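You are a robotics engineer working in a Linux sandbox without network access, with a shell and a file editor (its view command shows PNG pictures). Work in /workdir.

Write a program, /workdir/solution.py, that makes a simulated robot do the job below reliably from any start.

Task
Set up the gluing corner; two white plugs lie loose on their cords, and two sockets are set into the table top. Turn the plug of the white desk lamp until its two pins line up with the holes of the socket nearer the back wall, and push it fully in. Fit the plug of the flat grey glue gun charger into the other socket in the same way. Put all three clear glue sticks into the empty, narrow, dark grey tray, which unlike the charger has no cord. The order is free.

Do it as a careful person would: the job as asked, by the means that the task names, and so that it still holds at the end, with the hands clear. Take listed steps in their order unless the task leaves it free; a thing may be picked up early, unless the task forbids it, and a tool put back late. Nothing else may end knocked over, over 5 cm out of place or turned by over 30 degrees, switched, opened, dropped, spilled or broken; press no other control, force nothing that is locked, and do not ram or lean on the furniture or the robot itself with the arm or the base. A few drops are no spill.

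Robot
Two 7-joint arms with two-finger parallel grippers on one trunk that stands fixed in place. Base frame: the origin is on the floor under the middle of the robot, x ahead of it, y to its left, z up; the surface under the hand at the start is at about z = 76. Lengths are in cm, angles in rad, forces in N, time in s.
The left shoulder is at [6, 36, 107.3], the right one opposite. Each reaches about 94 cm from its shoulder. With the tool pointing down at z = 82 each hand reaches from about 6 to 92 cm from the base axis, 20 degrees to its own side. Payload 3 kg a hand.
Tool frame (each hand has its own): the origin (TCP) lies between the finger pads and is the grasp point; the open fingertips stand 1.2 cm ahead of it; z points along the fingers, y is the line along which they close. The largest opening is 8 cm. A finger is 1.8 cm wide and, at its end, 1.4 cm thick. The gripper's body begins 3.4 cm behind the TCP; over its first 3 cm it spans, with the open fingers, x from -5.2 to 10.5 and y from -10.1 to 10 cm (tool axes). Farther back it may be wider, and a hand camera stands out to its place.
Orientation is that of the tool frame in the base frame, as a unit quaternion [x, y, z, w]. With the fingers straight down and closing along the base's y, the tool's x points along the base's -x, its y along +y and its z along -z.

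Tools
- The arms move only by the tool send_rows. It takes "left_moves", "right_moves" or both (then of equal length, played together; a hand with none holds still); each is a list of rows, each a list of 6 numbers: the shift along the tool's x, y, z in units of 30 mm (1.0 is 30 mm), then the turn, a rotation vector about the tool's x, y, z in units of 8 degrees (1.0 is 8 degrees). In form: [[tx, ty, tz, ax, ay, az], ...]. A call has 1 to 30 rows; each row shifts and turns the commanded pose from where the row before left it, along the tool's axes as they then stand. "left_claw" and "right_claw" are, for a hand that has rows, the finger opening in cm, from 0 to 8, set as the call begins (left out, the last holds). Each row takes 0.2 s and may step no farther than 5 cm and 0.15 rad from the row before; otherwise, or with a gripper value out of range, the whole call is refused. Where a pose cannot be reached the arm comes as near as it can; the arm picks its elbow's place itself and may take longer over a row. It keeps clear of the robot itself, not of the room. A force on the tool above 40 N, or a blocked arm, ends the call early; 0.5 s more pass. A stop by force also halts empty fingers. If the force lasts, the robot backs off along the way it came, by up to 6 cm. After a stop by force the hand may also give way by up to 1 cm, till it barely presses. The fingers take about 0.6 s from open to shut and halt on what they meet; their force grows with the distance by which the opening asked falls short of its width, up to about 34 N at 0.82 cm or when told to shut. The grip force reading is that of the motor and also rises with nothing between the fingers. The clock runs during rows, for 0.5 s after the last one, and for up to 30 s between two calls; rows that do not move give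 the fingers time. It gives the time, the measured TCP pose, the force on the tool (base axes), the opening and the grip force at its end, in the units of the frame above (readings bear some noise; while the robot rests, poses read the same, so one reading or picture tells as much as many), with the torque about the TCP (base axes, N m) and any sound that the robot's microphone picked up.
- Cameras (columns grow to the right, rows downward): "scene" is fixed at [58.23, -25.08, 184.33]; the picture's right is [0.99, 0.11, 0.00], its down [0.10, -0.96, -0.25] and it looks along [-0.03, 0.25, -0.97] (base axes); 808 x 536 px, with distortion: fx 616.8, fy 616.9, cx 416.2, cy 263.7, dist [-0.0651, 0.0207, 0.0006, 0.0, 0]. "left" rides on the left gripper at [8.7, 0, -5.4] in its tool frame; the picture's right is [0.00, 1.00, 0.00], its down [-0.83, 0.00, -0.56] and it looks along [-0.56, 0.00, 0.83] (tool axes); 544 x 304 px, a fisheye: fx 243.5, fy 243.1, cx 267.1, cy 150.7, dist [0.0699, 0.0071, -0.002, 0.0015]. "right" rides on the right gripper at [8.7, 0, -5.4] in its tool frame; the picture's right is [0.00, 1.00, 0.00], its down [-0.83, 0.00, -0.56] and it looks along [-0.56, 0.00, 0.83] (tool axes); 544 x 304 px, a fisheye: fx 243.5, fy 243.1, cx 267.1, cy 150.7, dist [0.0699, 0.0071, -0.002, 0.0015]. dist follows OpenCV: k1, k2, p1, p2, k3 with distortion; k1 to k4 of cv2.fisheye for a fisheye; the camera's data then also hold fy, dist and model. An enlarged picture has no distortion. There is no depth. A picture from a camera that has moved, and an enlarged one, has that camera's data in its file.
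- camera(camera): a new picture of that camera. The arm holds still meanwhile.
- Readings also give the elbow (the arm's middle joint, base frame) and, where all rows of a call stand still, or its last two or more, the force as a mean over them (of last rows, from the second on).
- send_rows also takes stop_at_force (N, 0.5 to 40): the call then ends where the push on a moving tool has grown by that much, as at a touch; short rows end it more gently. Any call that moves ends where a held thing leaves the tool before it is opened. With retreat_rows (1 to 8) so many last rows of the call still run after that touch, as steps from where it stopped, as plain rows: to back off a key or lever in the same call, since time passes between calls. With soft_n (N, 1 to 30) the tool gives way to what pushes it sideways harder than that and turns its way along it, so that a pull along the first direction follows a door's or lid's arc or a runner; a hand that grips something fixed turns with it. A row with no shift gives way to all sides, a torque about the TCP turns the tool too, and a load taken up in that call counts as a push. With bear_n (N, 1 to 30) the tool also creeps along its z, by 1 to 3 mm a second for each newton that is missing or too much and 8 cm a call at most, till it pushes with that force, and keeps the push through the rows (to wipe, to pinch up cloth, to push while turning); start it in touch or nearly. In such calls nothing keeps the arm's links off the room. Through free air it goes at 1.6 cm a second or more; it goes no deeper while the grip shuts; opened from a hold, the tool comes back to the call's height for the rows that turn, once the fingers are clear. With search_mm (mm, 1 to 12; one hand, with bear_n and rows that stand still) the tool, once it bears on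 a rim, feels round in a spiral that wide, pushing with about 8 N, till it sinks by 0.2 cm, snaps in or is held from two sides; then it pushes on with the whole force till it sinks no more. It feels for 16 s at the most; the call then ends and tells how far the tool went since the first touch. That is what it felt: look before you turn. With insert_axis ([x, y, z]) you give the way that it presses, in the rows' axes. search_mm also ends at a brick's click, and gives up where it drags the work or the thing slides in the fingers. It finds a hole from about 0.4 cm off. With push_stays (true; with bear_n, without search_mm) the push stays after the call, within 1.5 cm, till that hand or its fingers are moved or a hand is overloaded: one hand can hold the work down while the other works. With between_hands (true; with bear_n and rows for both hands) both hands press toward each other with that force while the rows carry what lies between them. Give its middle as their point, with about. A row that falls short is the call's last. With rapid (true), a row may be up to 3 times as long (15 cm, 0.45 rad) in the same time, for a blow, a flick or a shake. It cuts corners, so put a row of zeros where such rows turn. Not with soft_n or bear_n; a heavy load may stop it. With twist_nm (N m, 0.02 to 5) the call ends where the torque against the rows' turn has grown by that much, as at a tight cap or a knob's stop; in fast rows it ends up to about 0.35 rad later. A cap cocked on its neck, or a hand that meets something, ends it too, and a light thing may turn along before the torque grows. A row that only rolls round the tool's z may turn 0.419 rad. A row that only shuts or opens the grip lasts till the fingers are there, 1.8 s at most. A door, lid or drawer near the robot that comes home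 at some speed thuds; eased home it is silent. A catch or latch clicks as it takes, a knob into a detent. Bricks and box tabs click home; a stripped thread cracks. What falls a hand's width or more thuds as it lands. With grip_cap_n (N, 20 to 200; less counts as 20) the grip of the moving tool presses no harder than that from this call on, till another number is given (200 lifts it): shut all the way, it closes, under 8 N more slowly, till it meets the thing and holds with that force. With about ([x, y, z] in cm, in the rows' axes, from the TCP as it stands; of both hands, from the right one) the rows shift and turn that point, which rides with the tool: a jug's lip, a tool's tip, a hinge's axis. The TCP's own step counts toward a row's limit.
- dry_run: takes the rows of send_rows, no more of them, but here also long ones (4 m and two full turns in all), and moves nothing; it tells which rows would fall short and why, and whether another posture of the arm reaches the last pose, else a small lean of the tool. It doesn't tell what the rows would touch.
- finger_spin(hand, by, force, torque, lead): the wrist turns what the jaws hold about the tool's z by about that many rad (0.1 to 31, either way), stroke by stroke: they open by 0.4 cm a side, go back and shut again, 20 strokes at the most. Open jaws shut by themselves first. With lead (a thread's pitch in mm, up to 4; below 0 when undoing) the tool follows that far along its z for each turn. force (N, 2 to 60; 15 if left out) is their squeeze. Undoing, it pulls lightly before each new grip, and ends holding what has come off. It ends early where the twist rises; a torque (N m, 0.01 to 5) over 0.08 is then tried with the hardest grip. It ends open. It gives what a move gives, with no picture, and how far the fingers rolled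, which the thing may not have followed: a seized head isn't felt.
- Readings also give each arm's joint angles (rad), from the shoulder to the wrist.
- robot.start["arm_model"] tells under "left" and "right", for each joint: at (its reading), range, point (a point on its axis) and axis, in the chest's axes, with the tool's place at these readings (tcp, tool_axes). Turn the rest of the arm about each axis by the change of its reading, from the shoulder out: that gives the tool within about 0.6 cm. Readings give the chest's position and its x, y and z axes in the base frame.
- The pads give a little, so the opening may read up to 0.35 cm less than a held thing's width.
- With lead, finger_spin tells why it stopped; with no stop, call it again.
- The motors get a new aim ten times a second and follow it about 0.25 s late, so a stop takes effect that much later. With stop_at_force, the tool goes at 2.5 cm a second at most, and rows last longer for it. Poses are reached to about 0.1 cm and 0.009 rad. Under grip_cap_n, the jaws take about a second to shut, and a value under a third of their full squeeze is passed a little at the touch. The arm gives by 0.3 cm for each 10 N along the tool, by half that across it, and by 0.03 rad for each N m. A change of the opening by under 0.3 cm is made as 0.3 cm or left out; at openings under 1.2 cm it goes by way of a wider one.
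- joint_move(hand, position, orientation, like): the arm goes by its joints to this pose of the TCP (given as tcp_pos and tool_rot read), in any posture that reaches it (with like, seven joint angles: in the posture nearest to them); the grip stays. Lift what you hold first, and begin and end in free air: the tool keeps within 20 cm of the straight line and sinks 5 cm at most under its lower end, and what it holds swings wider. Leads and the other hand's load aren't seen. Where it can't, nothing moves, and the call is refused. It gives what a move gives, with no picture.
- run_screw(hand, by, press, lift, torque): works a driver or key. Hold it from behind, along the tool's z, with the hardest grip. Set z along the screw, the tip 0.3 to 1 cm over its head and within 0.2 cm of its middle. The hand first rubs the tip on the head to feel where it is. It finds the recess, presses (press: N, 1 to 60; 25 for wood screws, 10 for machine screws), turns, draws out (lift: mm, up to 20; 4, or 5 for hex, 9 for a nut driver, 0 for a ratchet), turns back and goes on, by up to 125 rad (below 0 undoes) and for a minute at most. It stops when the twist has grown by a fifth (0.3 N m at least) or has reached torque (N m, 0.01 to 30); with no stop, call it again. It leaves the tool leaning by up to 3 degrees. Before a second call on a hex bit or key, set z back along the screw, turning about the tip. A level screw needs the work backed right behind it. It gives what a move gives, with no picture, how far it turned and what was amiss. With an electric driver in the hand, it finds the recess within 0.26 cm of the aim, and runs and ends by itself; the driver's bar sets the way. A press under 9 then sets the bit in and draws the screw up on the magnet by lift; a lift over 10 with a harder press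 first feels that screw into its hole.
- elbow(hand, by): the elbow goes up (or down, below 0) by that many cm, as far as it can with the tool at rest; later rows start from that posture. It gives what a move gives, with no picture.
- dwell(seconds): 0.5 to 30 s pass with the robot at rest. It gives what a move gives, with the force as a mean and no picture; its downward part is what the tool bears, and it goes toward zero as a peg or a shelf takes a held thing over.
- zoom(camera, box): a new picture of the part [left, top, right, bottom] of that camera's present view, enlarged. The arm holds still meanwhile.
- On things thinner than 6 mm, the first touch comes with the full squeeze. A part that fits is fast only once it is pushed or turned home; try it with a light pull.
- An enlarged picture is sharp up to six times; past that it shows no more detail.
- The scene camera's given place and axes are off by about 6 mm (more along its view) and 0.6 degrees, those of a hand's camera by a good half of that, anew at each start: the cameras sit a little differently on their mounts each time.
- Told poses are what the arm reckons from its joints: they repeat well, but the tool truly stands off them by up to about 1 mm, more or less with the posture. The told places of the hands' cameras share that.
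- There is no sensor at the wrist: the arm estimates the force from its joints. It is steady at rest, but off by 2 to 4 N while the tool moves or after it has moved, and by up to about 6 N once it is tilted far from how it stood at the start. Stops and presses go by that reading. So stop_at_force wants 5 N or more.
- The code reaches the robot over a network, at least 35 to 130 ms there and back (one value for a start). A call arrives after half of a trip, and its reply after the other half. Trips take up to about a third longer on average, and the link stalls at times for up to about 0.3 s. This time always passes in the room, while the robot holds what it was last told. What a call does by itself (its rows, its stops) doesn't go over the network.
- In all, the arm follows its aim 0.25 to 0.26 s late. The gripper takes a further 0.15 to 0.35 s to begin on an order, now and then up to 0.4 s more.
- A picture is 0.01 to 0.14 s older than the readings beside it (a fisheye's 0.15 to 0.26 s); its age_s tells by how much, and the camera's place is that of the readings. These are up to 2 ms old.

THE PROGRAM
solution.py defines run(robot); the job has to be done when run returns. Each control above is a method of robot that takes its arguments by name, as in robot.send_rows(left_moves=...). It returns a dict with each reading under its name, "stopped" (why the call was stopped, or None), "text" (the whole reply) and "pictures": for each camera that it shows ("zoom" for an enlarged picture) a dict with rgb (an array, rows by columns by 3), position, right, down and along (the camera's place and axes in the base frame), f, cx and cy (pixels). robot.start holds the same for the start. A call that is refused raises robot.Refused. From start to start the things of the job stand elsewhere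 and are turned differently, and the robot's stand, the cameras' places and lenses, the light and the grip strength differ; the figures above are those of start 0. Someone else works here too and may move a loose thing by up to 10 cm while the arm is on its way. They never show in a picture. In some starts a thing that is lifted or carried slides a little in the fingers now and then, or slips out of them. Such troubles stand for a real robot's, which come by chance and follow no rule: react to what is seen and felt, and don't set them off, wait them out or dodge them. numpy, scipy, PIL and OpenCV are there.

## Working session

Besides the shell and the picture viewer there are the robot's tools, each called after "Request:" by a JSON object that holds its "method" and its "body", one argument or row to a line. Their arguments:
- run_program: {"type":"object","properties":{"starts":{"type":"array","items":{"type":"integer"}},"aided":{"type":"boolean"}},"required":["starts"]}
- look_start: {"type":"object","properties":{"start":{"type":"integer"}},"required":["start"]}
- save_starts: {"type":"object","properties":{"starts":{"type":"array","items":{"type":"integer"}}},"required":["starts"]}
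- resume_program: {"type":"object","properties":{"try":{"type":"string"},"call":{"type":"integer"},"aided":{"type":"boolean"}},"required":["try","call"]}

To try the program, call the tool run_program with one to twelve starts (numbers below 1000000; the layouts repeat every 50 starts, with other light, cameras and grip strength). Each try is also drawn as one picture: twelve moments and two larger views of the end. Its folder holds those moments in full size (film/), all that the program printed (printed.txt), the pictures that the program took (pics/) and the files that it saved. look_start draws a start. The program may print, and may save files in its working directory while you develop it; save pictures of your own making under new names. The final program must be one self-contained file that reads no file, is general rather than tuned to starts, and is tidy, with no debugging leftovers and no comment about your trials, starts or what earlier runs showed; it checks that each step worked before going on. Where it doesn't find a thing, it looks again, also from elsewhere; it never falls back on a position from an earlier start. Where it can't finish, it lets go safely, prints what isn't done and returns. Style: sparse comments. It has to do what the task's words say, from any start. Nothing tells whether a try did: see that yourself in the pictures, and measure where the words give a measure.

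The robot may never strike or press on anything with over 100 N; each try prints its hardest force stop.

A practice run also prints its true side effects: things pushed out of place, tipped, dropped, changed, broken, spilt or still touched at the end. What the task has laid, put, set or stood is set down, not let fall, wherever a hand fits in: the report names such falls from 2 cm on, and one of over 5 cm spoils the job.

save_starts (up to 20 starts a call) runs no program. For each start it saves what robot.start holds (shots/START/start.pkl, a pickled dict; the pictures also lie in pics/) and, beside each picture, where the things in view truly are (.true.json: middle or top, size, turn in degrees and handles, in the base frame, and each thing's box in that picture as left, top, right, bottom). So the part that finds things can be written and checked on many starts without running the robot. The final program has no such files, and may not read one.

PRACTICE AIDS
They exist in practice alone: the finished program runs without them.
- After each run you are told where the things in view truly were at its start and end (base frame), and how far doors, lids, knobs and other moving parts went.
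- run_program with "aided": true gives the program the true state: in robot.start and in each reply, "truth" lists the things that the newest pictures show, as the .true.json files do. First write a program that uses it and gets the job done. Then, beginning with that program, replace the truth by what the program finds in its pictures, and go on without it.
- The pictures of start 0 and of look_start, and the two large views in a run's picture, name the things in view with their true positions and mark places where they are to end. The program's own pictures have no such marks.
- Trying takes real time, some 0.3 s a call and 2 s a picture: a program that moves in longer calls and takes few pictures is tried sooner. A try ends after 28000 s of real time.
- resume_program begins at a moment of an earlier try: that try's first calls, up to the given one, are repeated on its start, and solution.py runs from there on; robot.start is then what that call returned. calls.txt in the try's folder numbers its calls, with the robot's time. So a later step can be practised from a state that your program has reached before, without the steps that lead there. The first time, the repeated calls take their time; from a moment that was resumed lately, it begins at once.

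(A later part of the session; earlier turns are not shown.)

```bash
cd /workdir && cat src/h_plan.py src/i_scene.py
```

```text
# ---------------------------------------------------------------- planning

BLOCKED = 50.0
HOVER = 7.0
TRANSIT_Z = TABLE_Z + 17


class Block:
    """An upright box, its upright edges rounded, that the arms keep clear of."""

    def __init__(self, pose, low, high, rounding=0.0):
        self.pose = Pose(pose.world(np.add(low, high) / 2), pose.frame)
        self.half, self.rounding = np.subtract(high, low) / 2, rounding

    def distance(self, points):
        x, y, z = np.moveaxis(np.abs(self.pose.local(points)) - self.half, -1, 0)
        x, y = x + self.rounding, y + self.rounding
        flat = np.hypot(np.maximum(x, 0), np.maximum(y, 0)) + np.minimum(np.maximum(x, y), 0) - self.rounding
        return np.hypot(np.maximum(flat, 0), np.maximum(z, 0)) + np.minimum(np.maximum(flat, z), 0)


def clearance(blocks, centres, radii):
    """The least gap between each set of spheres and the table or a block."""
    gaps = centres[..., 2] - TABLE_Z
    for block in blocks:
        gaps = np.minimum(gaps, block.distance(centres))
    return gaps - radii


def hand_cost(blocks, centres, frames, gap, load=None):
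    """Grows as the hand comes near something, and is huge where it would touch."""
    balls, radii, body = hand_spheres(gap)
    if load is not None:
        balls = np.concatenate([np.broadcast_to(balls, (len(load), *balls.shape)), load[..., :3]], 1)
        radii = np.concatenate([radii, load[0, :, 3]])
    gaps = clearance(blocks, balls @ inv(frames) + centres[:, None], radii)
    return crowding(gaps[:, :body].min(1), 1.5) + crowding(gaps[:, body:].min(1), 0.4)


def crowding(gap, wanted):
    return 2 * np.maximum(1 - gap / wanted, 0) ** 2 + (gap < 0) * (BLOCKED - 20 * gap)


def play(chain, joints, paths, blocks, gap, load=None):
    """Runs paths through the arm model; returns their costs and the postures they end in."""
    effort, risk, miss = np.zeros((3, len(paths)))
    for leg, (a, b) in enumerate(zip(paths.swapaxes(0, 1)[:-1], paths.swapaxes(0, 1)[1:])):
        for point in np.linspace(a, b, step_count(a, b, 4.0, 0.22) + 1)[1:]:
            frames, before = waypoint_frame(point), joints
            joints, error = chain.track(joints, point[:, :3], frames)
            effort += np.abs(joints - before) @ [1, 1, 1, 1, 0.6, 0.6, 0.4]
            miss = np.maximum(miss, error)
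            if leg:
                cost = hand_cost(blocks, point[:, :3], frames, gap, load if leg < paths.shape[1] - 2 else None)
                risk = np.maximum(risk, cost + crowding(clearance(blocks, *chain.links(joints)).min(1), 2.5))
    limit = np.minimum(joints - chain.low, chain.high - joints).min(1)
    return 0.1 * effort + risk + 6 * np.maximum(0.25 - limit, 0) + (miss > 0.4) * (BLOCKED + miss), joints


def both_ways(turn):
    turn = wrap(turn)
    return turn, turn - 2 * np.pi * np.where(turn < 0, -1, 1)


def wrist_change(chain, starts, ends):
    """Roughly how far the last joint turns between two waypoints."""
    swing = bearing(ends[..., :3] - chain.shoulder) - bearing(starts[..., :3] - chain.shoulder)
    return wrap(swing) - (ends[..., 5] - starts[..., 5])


def routes(chain, joints, starts, goals, heights, blocks, gap, load=None):
    """The best way from each start to its goal: up, across and down. Returns costs, postures, paths.

    An empty hand may turn either way round; a loaded one turns as its goal says."""
    options, extra = [], []
    turns = goals[:, 5] - starts[:, 5]
    turns = both_ways(turns) if load is None else [turns]
    for turn, (rank, height), inward in itertools.product(turns, enumerate(heights), (0, 1)):
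        end = goals.copy()
        end[:, 5] = starts[:, 5] + turn
        up, over = starts.copy(), end.copy()
        up[:, 2] = np.maximum(starts[:, 2], height)
        over[:, 2] = np.maximum(end[:, 2], height)
        via = (up + over) / 2
        if inward:
            out = via[:, :2] - chain.shoulder[:2]
            via[:, :2] = chain.shoulder[:2] + unit(out) * np.clip(norm(out) - 6, 45, 62 if load is None else 90)[:, None]
            via[:, 5] = over[:, 5] if load is None else via[:, 5]
        options.append(np.stack([starts, up, via, over, end], 1))
        extra.append(np.full(len(starts), 0.3 * rank + 0.3 * inward))
    paths, costs = np.concatenate(options), np.concatenate(extra)
    owner = np.tile(np.arange(len(starts)), len(options))
    ends = joints[owner]
    likely = chain.overturn(ends[:, 6] + wrist_change(chain, paths[:, 0], paths[:, -1])) < 1.0
    costs[~likely] = np.inf
    if likely.any():
        played, ends[likely] = play(chain, ends[likely], paths[likely], blocks, gap,
                                    None if load is None else load[owner[likely]])
        costs[likely] += played
    best = costs.reshape(len(options), -1).argmin(0) * len(starts) + np.arange(len(starts))
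    return costs[best], ends[best], paths[best]


class Goal(Pose):
    """A place for a thing and the turn that leads there.

    A goal where a plug is only pivoted also has the seat that comes next, and the way the tool's x must face."""

    def __init__(self, pose, cost, turn, seat=None, facing=(0, 0, 0)):
        super().__init__(pose.centre, pose.frame)
        self.cost, self.turn, self.seat, self.facing = cost, turn, seat, np.array(facing, float)


def goals_at(thing, pose, cost=0.0):
    turns = both_ways(bearing(pose.frame[:, 0]) - bearing(thing.frame[:, 0]))
    return [Goal(pose, cost + 0.1 * turn ** 2, turn) for turn in turns]


def gathered(things, *names):
    return [np.array([getattr(thing, name) for thing in things], float) for name in names]


class Handling:
    """How a kind of thing is held: grasps in its own frame, finger openings, covering spheres, carrying heights."""

    def __init__(self, grasps, opening, release, spheres, lifts):
        self.grasps, self.opening, self.release = grasps, opening, release
        self.spheres, self.lifts = np.array(spheres, float), lifts

    def load(self, centres, frames):
        """The covering spheres in the tool frames of these grasps."""
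        balls = (self.spheres[:, :3] - centres[:, None]) @ frames
        return np.concatenate([balls, np.broadcast_to(self.spheres[:, 3:], (*balls.shape[:2], 1))], -1)


def tip_depth(pitch):
    """How far the fingertips reach below the TCP when the tool leans."""
    return 1.2 * np.cos(pitch) + 0.9 * abs(np.sin(pitch))


def pinches(axes, pitches, offsets, offset_cost, height):
    """Grasps along level axes of a thing, the TCP's height given by lean and offset; their score is a cost."""
    return [Pose(heading(axis) * offset + UP * height(pitch, offset), tool_frame(axis + flip, pitch),
                 1.5 * pitch ** 2 + offset_cost * abs(offset) ** 3)
            for axis in np.radians(axes) for flip in (0, np.pi) for pitch in np.radians(pitches) for offset in offsets]


PLUG_SPHERES = [(0, 0, 0, 2.3), (0, 0, -2.2, 0.9), (0, -2.8, 0.15, 0.5)]
PLUG = Handling(pinches([90], (-30, -20, -10, 0, 10, 18, 25, 32, 39, 45, 51), (-1.5, -1.1, -0.6, 0, 0.6, 1.1, 1.5),
                        1.5, lambda pitch, offset: 0.7 - 0.25 * abs(offset)), 5.8, 4.8, PLUG_SPHERES, (82.5, 85.5))
PLUG_CORNERS = Handling(pinches([32, 45, 57, 90, 123, 135, 148], (0, 20, 32, 42, 52), (-1.0, 0, 1.0),
                                1.0, lambda pitch, offset: 0.4), 7.0, 7.0, PLUG_SPHERES, (80.5, 83.5))
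STICK = Handling(pinches([0], (-15, 0, 15, 30, 42), (-3.5, -2, 0, 2, 3.5), 0.06,
                         lambda pitch, offset: tip_depth(pitch) - 0.22),
                 2.6, 1.2, [(x, 0, 0, 0.4) for x in (-4.7, -2.3, 2.3, 4.7)], (81.3, 85.0, 92.0))
CHARGER = Handling(pinches([0], (-15, 0, 15, 30, 42), (-3.5, -2, 0, 2, 3.5), 0.04,
                           lambda pitch, offset: tip_depth(pitch) - 0.5),
                   8.0, 7.8, [(x, y, 0, 1.0) for x in (-5, 0, 5) for y in (-2.4, 2.4)], (80.5, 83.5))
LEANS = np.radians(np.arange(-24, 55, 3.0))


def stretch_cost(spare):
    cost = 2 * np.maximum(1 - spare / 4, 0) ** 2 + 6 * np.maximum(1 - spare / 0.9, 0) ** 2
    return np.where(spare > -0.2, cost, np.inf)


def standing_cost(arm, blocks, centres, frames, gap):
    costs = stretch_cost(arm.chain.spare_reach(centres, frames))
    costs[frames[:, 2, 2] > -0.5] = np.inf
    near = costs < BLOCKED
    if near.any():
        costs[near] += hand_cost(blocks, centres[near], frames[near], gap)
    return costs


def lean_costs(arm, blocks, points, facing):
    """The tool's frames for all leans, facing one way, and the cost of each at each of some close points."""
    frames = tool_frame(np.full(len(LEANS), bearing(facing)), LEANS)
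    room = hand_cost(blocks, np.tile(points.mean(0), (len(LEANS), 1)), frames, PLUG.release)
    return frames, 1.5 * LEANS ** 2 + room + stretch_cost(arm.chain.spare_reach(points[:, None], frames))


def placings(arm, blocks, handling, grasps, starts, goals):
    """For each grasp, held at its start, and each goal: the cost of being there and the tool's waypoint."""
    centres, frames, costs, turns, facings = gathered(goals, "centre", "frame", "cost", "turn", "facing")
    grasp_centres, grasp_frames = gathered(grasps, "centre", "frame")
    centres, frames = centres + turned(frames, grasp_centres[:, None]), frames @ grasp_frames[:, None]
    places = waypoint(centres, frames)
    places[..., 5] = starts[:, 5:] + turns + wrap(places[..., 5] - starts[:, 5:] - turns)
    wrist = arm.joints[6] + wrist_change(arm.chain, arm.point, starts)
    middle = (arm.chain.low[6] + arm.chain.high[6]) / 2
    wrist = (middle + wrap(wrist - middle))[:, None] + wrist_change(arm.chain, starts[:, None], places)
    costs = np.where((dot(frames[..., 0], facings) >= 0) & (arm.chain.overturn(wrist) < 0.7), costs, np.inf)
    for k, goal in enumerate(goals):
        if goal.seat:
            costs[:, k] += lean_costs(arm, blocks, goal.seat.world(grasp_centres), goal.facing)[1].min(1)
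    open_ = costs < BLOCKED
    costs[open_] += standing_cost(arm, blocks, centres[open_] + 0.4 * UP, frames[open_], handling.release)
    return costs, places


def pairings(arm, blocks, handling, thing, goals, skew=0.0):
    """The grasps that can be taken, with their waypoints, and their costs and waypoints at each goal."""
    centres, frames, costs = gathered(handling.grasps, "centre", "frame", "score")
    centres, frames = thing.world(centres), yawed(skew) @ thing.frame @ frames
    costs += standing_cost(arm, blocks, centres, frames, handling.opening)
    open_ = np.flatnonzero(costs < BLOCKED)
    if not len(open_):
        return [], np.zeros((0, 6)), np.zeros((0, len(goals))), None
    grasps, picks = [handling.grasps[k] for k in open_], waypoint(centres[open_], frames[open_])
    there, places = placings(arm, blocks, handling, grasps, picks, goals)
    return grasps, picks, costs[open_, None] + there, places


Plan = collections.namedtuple("Plan", "cost arm handling grasp skew goal")


def plan_move(arms, blocks, handling, thing, goals, skews=(0.0,), limit=BLOCKED):
    """The best plan for moving a thing, or None. Fingers that close at a skew turn the thing square."""
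    best = Plan(limit, None, None, None, None, None)
    for skew, arm in itertools.product(skews, arms):
        grasps, picks, costs, places = pairings(arm, blocks, handling, thing, goals, skew)
        costs = costs + 20 * skew ** 2 + (skew != 0)
        order = np.argsort(costs, axis=None)
        for first in range(0, min(240, len(order)), 40):
            g, k = np.unravel_index(order[first:first + 40], costs.shape)
            hopeful = costs[g, k] + 0.5 < best.cost
            if not hopeful.any():
                break
            g, k = g[hopeful], k[hopeful]
            used, which = np.unique(g, return_inverse=True)
            coming, joints, _ = plan_travel(arm, blocks, picks[used], handling.opening)
            total = costs[g, k] + coming[which]
            open_ = total < best.cost
            if not open_.any():
                continue
            g, k = g[open_], k[open_]
            load = handling.load(*gathered([grasps[i] for i in g], "centre", "frame"))
            total = total[open_] + routes(arm.chain, joints[which[open_]], picks[g], places[g, k], handling.lifts,
                                          blocks, handling.release, load)[0]
            i = total.argmin()
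            if total[i] < best.cost:
                best = Plan(total[i], arm, handling, grasps[g[i]], skew, goals[k[i]])
    return best if best.arm else None


def plan_carry(arm, blocks, handling, grasp, goals):
    """The best goal for a thing that is held, and the path of the tool there."""
    (costs,), (ends,) = placings(arm, blocks, handling, [grasp], arm.point[None], goals)
    k = np.argsort(costs)[:32]
    k = k[costs[k] < BLOCKED]
    if not len(k):
        return None, None
    load = np.repeat(handling.load(grasp.centre[None], grasp.frame[None]), len(k), 0)
    ways, _, paths = routes(arm.chain, np.tile(arm.joints, (len(k), 1)), np.tile(arm.point, (len(k), 1)),
                            ends[k], handling.lifts, blocks, handling.release, load)
    best = (costs[k] + ways).argmin()
    note("carry cost", costs[k[best]], ways[best], "turn", np.degrees(paths[best, -1, 5] - paths[best, 0, 5]))  # dbg
    return (goals[k[best]], paths[best]) if costs[k[best]] + ways[best] < BLOCKED else (None, None)


def plan_press(arm, blocks, point):
    """The tool's pose with its shut fingertips on a point, and the place of their lowest edge in its frame."""
    azimuths, leans = (part.ravel() for part in np.meshgrid(np.arange(24) * np.pi / 12, np.radians(np.arange(-20, 61, 10))))
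    frames, tips = tool_frame(azimuths, leans), np.stack([-0.8 * np.sign(leans), 0 * leans, 0 * leans + 1.2], -1)
    centres = point - turned(frames, tips)
    costs = leans ** 2 + standing_cost(arm, blocks, centres - 0.5 * UP, frames, 0.0)
    k = np.argsort(costs)[:40]
    costs = costs[k] + plan_travel(arm, blocks, waypoint(centres[k] + 3 * UP, frames[k]), 0.0)[0]
    best = k[costs.argmin()]
    return (Pose(centres[best], frames[best]), tips[best]) if costs.min() < BLOCKED else (None, None)


def plan_travel(arm, blocks, targets, gap):
    """Costs, end postures and paths of the empty hand going to each of these waypoints."""
    near = norm((targets[:, :3] - arm.pose.centre)[:, :2]).min() < 6
    heights = (TABLE_Z + 9, TRANSIT_Z) if near else (TRANSIT_Z, TRANSIT_Z + 9)
    return routes(arm.chain, np.tile(arm.joints, (len(targets), 1)), np.tile(arm.point, (len(targets), 1)),
                  targets, heights, blocks, gap)


# ---------------------------------------------------------------- the scene

PLUGS = ("lamp", "charger")
CABINET_Z = TABLE_Z + 12


class Survey(list):
    """Pictures from one camera, to which a closer one is added where they show a place badly."""

    def __init__(self, camera, views):
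        super().__init__(views)
        self.camera = camera

    def showing(self, point, radius, detail=0.1):
        def margin(view):
            px = view.project(point)
            return min(np.minimum(px, view.size - px).min() * view.pixel(point), radius)
        view = max(self, key=lambda view: margin(view) - 20 * view.pixel(point))
        if margin(view) < min(radius, margin(self[0]) - 1) or view.pixel(point) > detail:
            if margin(self[0]) > 0 and self.camera:
                view = self.camera.zoom(point, radius)
                self.append(view)
        return view


def flat_gap(pose, half, points):
    """Level distance of points from a thing's footprint."""
    return box_distance(((points - pose.centre) @ yawed(bearing(pose.frame[:, 0])))[..., :2], half[:2])


class Scene:
    """What is known of the table: its frame lies at the far socket, x toward the wall."""

    def __init__(self, table):
        self.place(table)
        self.tray = None
        self.devices, self.plugs, self.cords, self.windings, self.sticks = {}, {}, {}, {}, []
        self.seated, self.mirages = set(), []

    def place(self, table):
        self.table = table
        self.sockets = {"lamp": table, "charger": Pose(table.world([-SOCKET_SPACING, 0, 0]), table.frame)}

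    def area(self):
        """Points spread over the part of the table where the work lies."""
        u, v = np.meshgrid(np.arange(-76, 9, 2.0), np.arange(-12, 63, 2.0))
        return self.table.world(np.stack([u, v, 0 * u], -1)[(u < -24) | (v < 35)])

    def on_table(self, points, margin):
        u, v, _ = np.moveaxis(self.table.local(points), -1, 0)
        return (u > -72 - margin) & (u < 7.5 + margin) & (v > -8 - margin) & ((u < -22) | (v < 35))

    def outlet(self, name):
        return self.devices[name].world(OUTLET[name]) if name in self.devices else None

    def blocks(self, *without):
        table = self.table
        blocks = [Block(table, (8.5, -100, -5), (30, 100, 100)),
                  Block(table, (-37, -100, -50), (10, -14.5, 12)),
                  Block(table, (-9, -50, 0), (9, -19, 40)),
                  Block(table, (-16, 37, -1), (8, 75, 13)),
                  Block(table, (-61, 55.5, -1), (-52, 73, 13))]
        blocks += [Block(socket, (-4.2, -4.2, -1), (4.2, 4.2, 0)) for socket in self.sockets.values()]
        if "lamp" in self.devices:
            lamp = self.devices["lamp"]
            blocks += [Block(lamp, (-8, -8, 0), (8, 8, 3.0), 8), Block(lamp, (-1.6, -1.6, 0), (1.6, 1.6, 42), 1.6),
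                       Block(lamp, (-3, -32, 33), (12, 3, 45))]
        if "charger" in self.devices and "charger" not in without:
            blocks.append(Block(self.devices["charger"], -CHARGER_HALF, CHARGER_HALF + [0, 0, 0.3]))
        if self.tray and "tray" not in without:
            blocks.append(Block(self.tray, -TRAY_HALF, TRAY_HALF))
        return blocks + [Block(plug, (-1.8, -2.8, -3), PLUG_HALF, 0.5) for name, plug in self.plugs.items()
                         if name + " plug" not in without]

    def floor(self, points):
        """The height of what a plug would stand on at these places."""
        plates = np.min([flat_gap(socket, PLATE_HALF, points) for socket in self.sockets.values()], 0)
        return np.where(plates < 0, PLATE_Z, TABLE_Z)

    def doubt(self, thing):
        """How often a closer look has shown nothing at this thing's place."""
        return sum(norm((thing.centre - place)[:2]) < 2.5 for place in self.mirages)

    def vacant(self, blocks, point, radius):
        point = np.r_[point[:2], TABLE_Z + 0.5]
        return self.on_table(point, -radius) and min(block.distance(point) for block in blocks) > radius

    def read_furniture(self, views):
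        top = table_view(views, self.table, TABLE_Z + 1, 0.2)
        boxes = box_candidates(top, self.on_table(top.grid(), 2))
        trays = [fit_rims(views.showing(box.centre, 8), box, TRAY_RIMS, 1.0) for box in boxes[:2]
                 if box.dark > 0.45 and box.score > 0.5]
        self.tray = next((tray for tray in trays if tray.score > 0.2), None)
        self.devices = {}
        for floor, across in ((TABLE_Z, (-14, 45)), (CABINET_Z, (-45, -10))):
            top = table_view(views, self.table, floor + 2, 0.2, (-50, 9), across)
            lamp = find_lamp(top)
            if lamp and "lamp" not in self.devices:
                self.devices["lamp"] = lamp
        chargers = [fit_charger(views.showing(box.centre, 8), box) for box in boxes if box.dark < 0.55]
        note("boxes", [(round(float(b.score), 2), round(float(b.dark), 2)) for b in boxes], [t.score for t in trays], [c.score for c in chargers])  # dbg
        charger = max(chargers, key=lambda charger: charger.score, default=None)
        if charger and charger.score > 0.8:
            self.devices["charger"] = charger

    def plugs_in(self, views):
        """What looks like a plug in the overhead pictures; a seated one is given its seat's pose."""
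        top = table_view(views, self.table, TABLE_Z + 3.3, 0.12, (-62, 9), (-14, 38))
        found = []
        for name in list(self.seated):
            seat = self.plugs[name]
            if plug_match(views.showing(seat.centre, 4), seat) > 0.25:
                found.append(Pose(seat.centre, seat.frame, 1.0))
            else:
                self.seated.remove(name)
        for guess in plug_candidates(top, self.on_table(top.grid(), 3), 7):
            if all(norm((guess.centre - other.centre)[:2]) > 2.5 for other in found):
                plug = fit_plug(views.showing(guess.centre, 4), guess.centre, 0.8, self.floor)
                if plug.score > 0.25 and all(norm(plug.centre - other.centre) > 2.5 for other in found):
                    found.append(Pose(plug.centre, plug.frame, plug.score + 0.5 * guess.score - 0.15 * self.doubt(plug)))
        found = sorted(found, key=lambda plug: -plug.score)[:4]
        return [plug for plug in found if plug.score > found[0].score - 0.45]

    def read_plugs(self, views):
        """Finds the plugs and tells them apart by following their cords."""
        found = self.plugs_in(views)
        top = table_view(views, self.table, TABLE_Z + 1, 0.08, (-66, 9), (-14, 40))
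        maps, grid = cord_maps(top), top.grid()
        covered = ~self.on_table(grid, -0.5)
        if "charger" in self.devices:
            covered |= flat_gap(self.devices["charger"], CHARGER_HALF, grid) < 0.4
        for plug in found:
            covered |= flat_gap(plug, PLUG_HALF, views[0].at_height(grid, plug.centre[2])) < 0.6
        options = {name: [(-21.0, None, None)] for name in PLUGS}
        for plug in found:
            steps = trace_cord(top, maps, covered, plug.world(SLEEVE_END), -plug.frame[:, 1], 25)
            for name in PLUGS:
                outlet = self.outlet(name)
                score, path = (-10.0, np.zeros((0, 3))) if outlet is None else cord_to(
                    steps, views[0].at_height(outlet, top.origin[2]), CORD_LENGTH[name])
                score = max(score, -15) + 25 * (min(plug.score, 0.95) - 0.85) - 5 * max(self.drag(name, plug) - 5, 0)
                if name in self.plugs and norm((plug.centre - self.plugs[name].centre)[:2]) < 2.5:
                    score += 100 if name in self.seated else 3
                options[name].append((score, plug, path))
        note("plugs", [(self.table.local(p.centre)[:2].round().tolist(), round(p.score, 2), round(a[0], 1), round(b[0], 1), len(a[2]) / 2, len(b[2]) / 2) for p, a, b in zip(found, options["lamp"][1:], options["charger"][1:])])  # dbg
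        pair = max((pair for pair in itertools.product(*options.values())
                    if pair[0][1] is None or pair[0][1] is not pair[1][1]), key=lambda pair: pair[0][0] + pair[1][0])
        self.plugs = {name: plug for name, (_, plug, _) in zip(PLUGS, pair) if plug}
        self.cords = {name: path for name, (_, plug, path) in zip(PLUGS, pair) if plug}
        for name, plug in self.plugs.items():
            way = np.concatenate([[-plug.frame[:, 1]], self.cords[name] - plug.centre])
            self.windings[name] = wrap(np.diff(bearing(way))).sum()
        note("windings", {k: round(np.degrees(w)) for k, w in self.windings.items()})  # dbg

    def winding(self, name, plug, goal=None):
        """How far the cord runs round its plug, from the sleeve on, now or after the move to a goal."""
        outlet = self.outlet(name)
        if outlet is None:
            return 0.0
        known, chord = self.windings[name], bearing(outlet - plug.centre)
        winding = known + wrap(chord - bearing(plug.frame[:, 0]) + np.pi / 2 - known)
        return winding + (0 if goal is None else wrap(bearing(outlet - goal.centre) - chord) - goal.turn)

    def drag(self, name, plug):
        """How far the cord would have to drag its device for the plug to stand at this pose."""
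        outlet = self.outlet(name)
        return 0.0 if outlet is None else max(norm(plug.world([0, -5.3, 0]) - outlet) + 2.5 - CORD_LENGTH[name], 0)

    def bare(self, points):
        """Where nothing known lies on the table."""
        free = self.on_table(points, 1.0)
        things = [(self.tray, TRAY_HALF), (self.devices.get("charger"), CHARGER_HALF)]
        things += [(plug, PLUG_HALF + 1) for plug in self.plugs.values()]
        things += [(socket, PLATE_HALF) for socket in self.sockets.values()]
        for thing, half in things:
            if thing:
                free &= flat_gap(thing, half, points) > 0.7
        if "lamp" in self.devices:
            free &= norm((points - self.devices["lamp"].centre)[..., :2]) > 9.5
        cords = np.concatenate([np.zeros((1, 3)), *self.cords.values()])
        return free & (cKDTree(cords[:, :2]).query(points[..., :2], distance_upper_bound=2)[0] > 1.2)

    def sticks_in(self, top, views, count):
        """Likely sticks lying in a top view, the surest first."""
        sticks = []
        for guess in stick_candidates(top, self.bare(top.grid()), np.radians(np.arange(0, 180, 2.5)), count):
            stick = fit_stick(views.showing(guess.centre, 7), guess)
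            line = stick.world(np.outer(np.arange(-4, 5), [1, 0, 0]))
            stick.score *= min(guess.score / 0.55, 1) * min(self.bare(line).mean() + 0.35, 1) * 0.7 ** self.doubt(stick)
            if self.tray and flat_gap(self.tray, TRAY_HALF, line).max() < 2.2:
                stick.score *= 0.6
            sticks.append(stick)
        note("sticks", [(self.table.local(s.centre)[:2].round(1).tolist(), round(float(s.score), 2)) for s in sticks])  # dbg
        return sorted((stick for stick in sticks if stick.score > 0.45), key=lambda stick: -stick.score)

    def read_sticks(self, views):
        top = table_view(views, self.table, TABLE_Z + STICK_RADIUS, 0.1, (-76, -24), (-12, 64))
        self.sticks = self.sticks_in(top, views, 8)
```

```bash
cd /workdir && cat src/c_cam.py src/d_fit.py src/f_cord.py
```

```text
# ---------------------------------------------------------------- pictures

class View:
    """One picture with its camera."""

    def __init__(self, data):
        self.rgb = data.get("rgb")
        self.position = np.array(data["position"], float)
        axes = np.array([data["right"], data["down"], data["along"]], float)
        self.axes = Rotation.from_matrix(axes).as_matrix()
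        self.focal = np.array([data["f"], data.get("fy", data["f"])])
        self.centre = np.array([data["cx"], data["cy"]])
        self.model, self.dist = data.get("model"), data.get("dist")
        self.size = np.array(self.rgb.shape[1::-1])
        self.cache = {}

    def corrected(self, shift, turn):
        """Applies a mounting error, given in the camera's own axes."""
        view = copy.copy(self)
        view.position, view.axes = self.position + shift @ self.axes, rot(-turn) @ self.axes
        return view

    def project(self, points):
        x, y, z = np.moveaxis((np.asarray(points, float) - self.position) @ self.axes.T, -1, 0)
        k = self.dist
        if self.model == "fisheye":
            r = np.maximum(np.hypot(x, y), 1e-9)
            t = np.arctan2(r, z)
            scale = t * (1 + k[0] * t ** 2 + k[1] * t ** 4 + k[2] * t ** 6 + k[3] * t ** 8) / r
            a, b = x * scale, y * scale
        else:
            z = np.maximum(z, 1e-3)
            a, b = x / z, y / z
            if self.model == "radial":
                r2 = np.minimum(a * a + b * b, 2.5)
                gain = 1 + k[0] * r2 + k[1] * r2 ** 2 + k[4] * r2 ** 3
                a, b = (a * gain + 2 * k[2] * a * b + k[3] * (r2 + 2 * a * a),
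                        b * gain + k[2] * (r2 + 2 * b * b) + 2 * k[3] * a * b)
        return np.stack([a, b], -1) * self.focal + self.centre

    def shows(self, points, border=2):
        px = self.project(points)
        return ((px > border) & (px < self.size - 1 - border)).all(-1)

    def pixel(self, point):
        """Width of a pixel, in cm, at that point."""
        return abs(dot(np.asarray(point) - self.position, self.axes[2])) / self.focal[0]

    def at_height(self, points, z):
        """Where the sight lines through these points meet the height z."""
        ray = np.asarray(points, float) - self.position
        return self.position + ray * ((z - self.position[2]) / ray[..., 2])[..., None]

    def log_grey(self, blur):
        blur = round(max(blur, 0.7), 1)
        if blur not in self.cache:
            grey = cv2.GaussianBlur(self.rgb.astype(np.float32).mean(2), (0, 0), blur)
            self.cache[blur] = np.log(grey + 6)
        return self.cache[blur]


def sample(image, px):
    flat = np.asarray(px, np.float32).reshape(-1, 2)
    padded = np.resize(flat, (len(flat) // 256 + 1, 256, 2))
    values = cv2.remap(image.astype(np.float32, copy=False), padded, None, cv2.INTER_LINEAR,
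                       borderMode=cv2.BORDER_REPLICATE)
    return values.reshape(-1, *image.shape[2:])[:len(flat)].reshape(np.shape(px)[:-1] + image.shape[2:])


class TopView:
    """Pictures redrawn as seen from straight above, on the level plane through origin."""

    def __init__(self, views, origin, angle, x_range, y_range, step):
        self.origin, self.step, self.angle = np.asarray(origin, float), step, angle
        self.axes = yawed(angle).T[:2]
        self.corner = np.array([x_range[0], y_range[0]])
        self.eye = views[0].position
        xs, ys = np.arange(*x_range, step), np.arange(*y_range, step)
        points = self.origin + xs[None, :, None] * self.axes[0] + ys[:, None, None] * self.axes[1]
        total = np.zeros(points.shape, np.float32)
        weight = np.zeros(points.shape[:2], np.float32)
        for view in views:
            px = view.project(points).astype(np.float32)
            inset = np.minimum(px, view.size - 1 - px).min(-1)
            if inset.max() <= 1:
                continue
            pixel = view.pixel(points[inset > 1].mean(0))
            rgb = view.rgb.astype(np.float32)
            if step > 1.3 * pixel:
                rgb = cv2.GaussianBlur(rgb, (0, 0), 0.45 * step / pixel)
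            part = cv2.remap(rgb, px[..., 0], px[..., 1], cv2.INTER_LINEAR)
            share = (np.clip((inset - 1) / 25, 0, 1) / pixel ** 4).astype(np.float32)
            total += part * share[..., None]
            weight += share
        self.seen = weight > 0
        self.rgb = total / np.maximum(weight, 1e-9)[..., None]
        self.rgb[~self.seen] = np.median(self.rgb[self.seen], axis=0) if self.seen.any() else 1
        self.grey = np.log(self.rgb.mean(2) + 6)
        self.blue = np.log((self.rgb[..., 1:].mean(2) + 6) / (self.rgb[..., 0] + 6))

    def world(self, px):
        return self.origin + (np.asarray(px, float) * self.step + self.corner) @ self.axes

    def pixels(self, points):
        """Where points show in this view, their height above its plane allowed for."""
        ray = np.asarray(points, float) - self.eye
        on_plane = self.eye + ray * ((self.origin[2] - self.eye[2]) / ray[..., 2])[..., None]
        return ((on_plane - self.origin) @ self.axes.T - self.corner) / self.step

    def blurred(self, cm, image=None):
        return cv2.GaussianBlur(self.grey if image is None else image, (0, 0), cm / self.step)

    def grid(self):
        rows, columns = np.indices(self.grey.shape)
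        return self.world(np.stack([columns, rows], -1))



# ---------------------------------------------------------------- outline fitting

class EdgeMap:
    """The sharp edges that a picture shows round one place, sorted by direction."""

    BINS = 16

    def __init__(self, view, centre, radius):
        self.eye = view.position
        along = unit(centre - self.eye)
        right = unit(np.cross(view.axes[1], along))
        self.axes = np.array([right, np.cross(along, right), along])
        pixel = view.pixel(centre)
        self.step = max(0.7 * pixel, radius / 150)
        self.half = int(radius / self.step)
        self.focal = norm(centre - self.eye) / self.step
        line = np.arange(-self.half, self.half + 1) * self.step
        px = view.project(centre + line[None, :, None] * right + line[:, None, None] * self.axes[1])
        self.seen = ((px > 3) & (px < view.size - 4)).all(-1)
        self.grey = sample(view.log_grey(0.4 * self.step / pixel), px)
        self.width = max(1.0, 1.1 * pixel / self.step)
        fine, wide = (np.abs([cv2.filter2D(self.grey, -1, self.kernel(k, s * self.width))
                              for k in range(self.BINS)]) for s in (1, 2.2))
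        response = np.maximum(fine - 0.8 * wide, 0)
        reach = np.ones((2 * int(2 * self.width) + 1,) * 2)
        noise = np.median(np.abs(fine - wide)[:, self.seen])
        level = cv2.dilate(response.max(0), reach) + 3 * noise + 0.0005
        self.sharp = (response / level) ** 2 * self.seen
        self.spreads = {}

    def kernel(self, k, width):
        angle = np.pi * k / self.BINS
        y, x = np.mgrid[-12:13, -12:13]
        across, along = x * np.cos(angle) + y * np.sin(angle), y * np.cos(angle) - x * np.sin(angle)
        kernel = across * np.exp(-0.5 * (across / width) ** 2 - 0.5 * (along / 3.5) ** 2)
        return (kernel / (kernel * across).sum()).astype(np.float32)

    def spread(self, slack):
        if slack not in self.spreads:
            maps = self.sharp
            n = int(slack / self.step)
            if n:
                bowl = -0.7 * (np.arange(-n, n + 1) / (n + 0.5)) ** 2
                maps = ndimage.grey_dilation(maps, structure=bowl[None, None])
                maps = ndimage.grey_dilation(maps, structure=bowl[None, :, None])
            self.spreads[slack] = maps
        return self.spreads[slack]

    def project(self, points):
        local = (points - self.eye) @ self.axes.T
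        return local[..., :2] / local[..., 2:] * self.focal + self.half

    def support(self, points, tangents, slack):
        """How well an edge runs through each point along its tangent, from 0 to 1."""
        px = self.project(points)
        way = self.project(points + 0.05 * tangents) - px
        k = np.rint(np.arctan2(way[..., 0], -way[..., 1]) / np.pi * self.BINS).astype(int) % self.BINS
        maps = self.spread(slack)
        px = np.clip(px, 0, 2 * self.half)
        px[..., 1] += k * maps.shape[1]
        return sample(maps.reshape(-1, maps.shape[2]), px)


def climb(score, starts, spread, rounds=6, tries=40, shrink=0.7):
    """Improves each start by a narrowing random search; returns them, best first, with scores."""
    random = np.random.default_rng(0)
    best = np.array(starts, float, ndmin=2)
    count, size = best.shape
    steps = np.tile(np.diag(np.broadcast_to(spread, size).astype(float)), (count, 1, 1))
    mean, rows, elite = best.copy(), np.arange(count), max(tries // 6, 3)
    for _ in range(rounds):
        trials = mean[:, None] + random.standard_normal((count, tries, steps.shape[1])) @ steps
        trials[:, 0], trials[:, 1] = best, mean
        values = score(trials.reshape(-1, size)).reshape(count, tries)
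        order = np.argsort(-values, axis=1)[:, :elite]
        chosen = trials[rows[:, None], order]
        moved = (chosen - mean[:, None]) * 0.5 / np.sqrt(elite)
        steps = np.linalg.qr(np.concatenate([steps * shrink, moved], 1), mode="r")
        best, mean, top = chosen[:, 0], chosen.mean(1), values[rows, order[:, 0]]
    order = np.argsort(-top)
    return best[order], top[order]


PLUG_HALF = np.array([1.8, 2.0, 1.225])
PLUG_ROUND, PIN_RADIUS = 0.5, 0.21
PIN_TIPS = np.array([[-0.95, 0, -3.075], [0.95, 0, -3.075]])
SLEEVE_END = np.array([0, -3.35, 0.15])


def box_edges(half, counts):
    """Points on a box's edges, each with its direction, outward diagonal and share of length."""
    rows = []
    for axis, count in enumerate(counts):
        for signs in itertools.product((-1, 1), repeat=2):
            out = np.insert(np.array(signs, float), axis, 0)
            way = np.eye(3)[axis]
            for t in (np.arange(count) + 0.5) / count * 2 - 1:
                rows.append([*(out + t * way) * half, *way, *out, 2 * half[axis] / count])
    rows = np.array(rows)
    return rows[:, :3], rows[:, 3:6], rows[:, 6:9], rows[:, 9]


class PlugShape:
    """Outline of a plug: a rounded box with pins toward -z and the cord's sleeve toward -y."""

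    def __init__(self, density):
        points, ways, self.outs, lengths = box_edges(PLUG_HALF - PLUG_ROUND, (density, density, density // 2))
        rows = [(*point, *way, length, PLUG_ROUND) for point, way, length in zip(points, ways, lengths)]
        count = density // 2 + 1
        for side in (-1, 1):
            rows += [(0, y, SLEEVE_END[2], 0, side, 0, 2.2 / count, 0.5) for y in np.linspace(-2.2, -3.2, count)]
            rows += [(x, 0, z, 0, 0, side, 1.6 / count, PIN_RADIUS)
                     for x in PIN_TIPS[:, 0] for z in np.linspace(-1.45, -2.75, count)]
        rows += [(*(tip + PIN_RADIUS * UP), 0, 0, 1, 0.8, PIN_RADIUS) for tip in PIN_TIPS]
        rows = np.array(rows)
        self.points, self.ways, self.lengths, self.radii = rows[:, :3], rows[:, 3:6], rows[:, 6], rows[:, 7:]

    def outline(self, eye):
        """Outline points, their weights and their tangents, for eyes given in the plug's frame."""
        sight = unit(eye[:, None] - self.points)
        normal, n = np.cross(self.ways, sight), len(self.outs)
        weight = norm(normal) * self.lengths
        normal = unit(normal)
        normal[:, :n] *= np.sign(dot(normal[:, :n], self.outs))[..., None]
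        weight[:, :n] *= (normal[:, :n] * self.outs).min(-1) > -1e-6
        normal[:, -2:] = np.cross(normal[:, -2:], sight[:, -2:])
        points = self.points + self.radii * normal
        planes = (np.multiply.outer((-1, 1), PLUG_HALF - 0.06)[:, None, None] - points[:, n:]) / (sight[:, n:] + 1e-9)
        weight[:, n:] *= np.maximum(planes.min(0).max(-1), 0) > planes.max(0).min(-1)
        return points, weight, np.cross(normal, sight)

    def match(self, edge_map, centres, frames, slack, floor=-np.inf):
        """How well a picture's edges follow the outline above a floor, for each pose."""
        points, weight, tangents = self.outline(turned(inv(frames), edge_map.eye - centres))
        points = points @ inv(frames) + centres[:, None]
        weight *= points[..., 2] > floor
        return (edge_map.support(points, tangents @ inv(frames), slack) * weight).sum(1) / (weight.sum(1) + 1)


ROUGH_PLUG, FINE_PLUG = PlugShape(4), PlugShape(8)


def rest_height(frames):
    """Height of a plug's middle over the level surface that it rests on."""
    up = frames[..., 2, :]
    body = np.abs(up) @ (PLUG_HALF - PLUG_ROUND) + PLUG_ROUND
    return np.maximum(np.maximum(body, (-up @ PIN_TIPS.T).max(-1)), 0.5 - up @ SLEEVE_END)


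# ---------------------------------------------------------------- cords

CORD_LENGTH = {"lamp": 21.5, "charger": 19.5}
CORD_STEP = 0.5
CORD_TURNS = 32
OUTLET = {"lamp": np.array([0.5, 8.0, 0.6]), "charger": np.array([5.9, 0, -0.4])}


def cord_maps(top):
    """For each direction, how much each place looks like a light cord running that way."""
    reach = int(0.9 / top.step)
    y, x = np.mgrid[-reach:reach + 1, -reach:reach + 1] * top.step
    maps = []
    for angle in np.arange(CORD_TURNS // 2) * 2 * np.pi / CORD_TURNS:
        along, across = x * np.cos(angle) + y * np.sin(angle), y * np.cos(angle) - x * np.sin(angle)
        bands = [np.exp(-0.5 * ((across - at) / width) ** 2 - 0.5 * (along / 0.25) ** 2)
                 for at, width in ((0, 0.12), (-0.42, 0.08), (0.42, 0.08))]
        middle, left, right = (cv2.filter2D(top.grey, -1, band / band.sum()) for band in bands)
        maps.append(np.minimum(middle - left, middle - right))
    maps = np.array(maps)
    best = maps.max(0)
    return np.tanh(np.maximum(maps, 0) / 0.08) * (np.maximum(maps, 0) / (np.maximum(best, 0) + 0.005)) ** 2


def trace_cord(top, maps, covered, start, way, length):
    """The likeliest paths of a cord from a point on, step by step; covered places count as neutral."""
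    px, turn = top.pixels(start)[None], np.array([bearing(way) - top.angle])
    gain, steps = np.zeros(1), []
    bends = np.array([-0.9, -0.6, -0.4, -0.2, 0, 0.2, 0.4, 0.6, 0.9, np.pi])
    cost = np.minimum(1.2 * bends ** 2 + 0.2 * np.abs(bends), 3.0)
    size = np.array(top.grey.shape[::-1])
    for _ in range(int(length / CORD_STEP)):
        parent = np.repeat(np.arange(len(px)), len(bends))
        turn = (turn[:, None] + bends).ravel()
        px = px[parent] + heading(turn)[:, :2] * CORD_STEP / top.step
        column, row = np.clip(np.rint(px).astype(int), 0, size - 1).T
        k = np.rint(turn / (2 * np.pi) * CORD_TURNS).astype(int) % CORD_TURNS
        look = maps[k % len(maps), row, column]
        look = np.where(covered[row, column], np.maximum(look, 0.35), look)
        gain = (gain[:, None] - cost).ravel() + 2 * (np.minimum(look, 0.6) - 0.6)
        order = np.argsort(-gain)
        cell = (np.rint(px[order] * top.step / 0.25) @ [1, 1000] * CORD_TURNS + k[order]).astype(int)
        keep = order[np.sort(np.unique(cell, return_index=True)[1])[:6000]]
        px, turn, gain = px[keep], turn[keep], gain[keep]
        steps.append((top.world(px), turn + top.angle, gain, parent[keep]))
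    return steps


def cord_to(steps, end, full):
    """The traced path that best ends at a point after about a cord's length, with its score."""
    options = []
    for n, (points, _, gain, _) in enumerate(steps):
        length = (n + 1) * CORD_STEP
        value = gain - 4 * np.maximum(norm((points - end)[:, :2]) - 0.8, 0)
        value -= max(full - 1.5 - length, 0) + 3 * max(length - full, 0)
        options.append((value.max(), n, value.argmax()))
    score, n, k = max(options)
    path = []
    for points, _, _, parent in steps[n::-1]:
        path.append(points[k])
        k = parent[k]
    return score, np.array(path[::-1])
```

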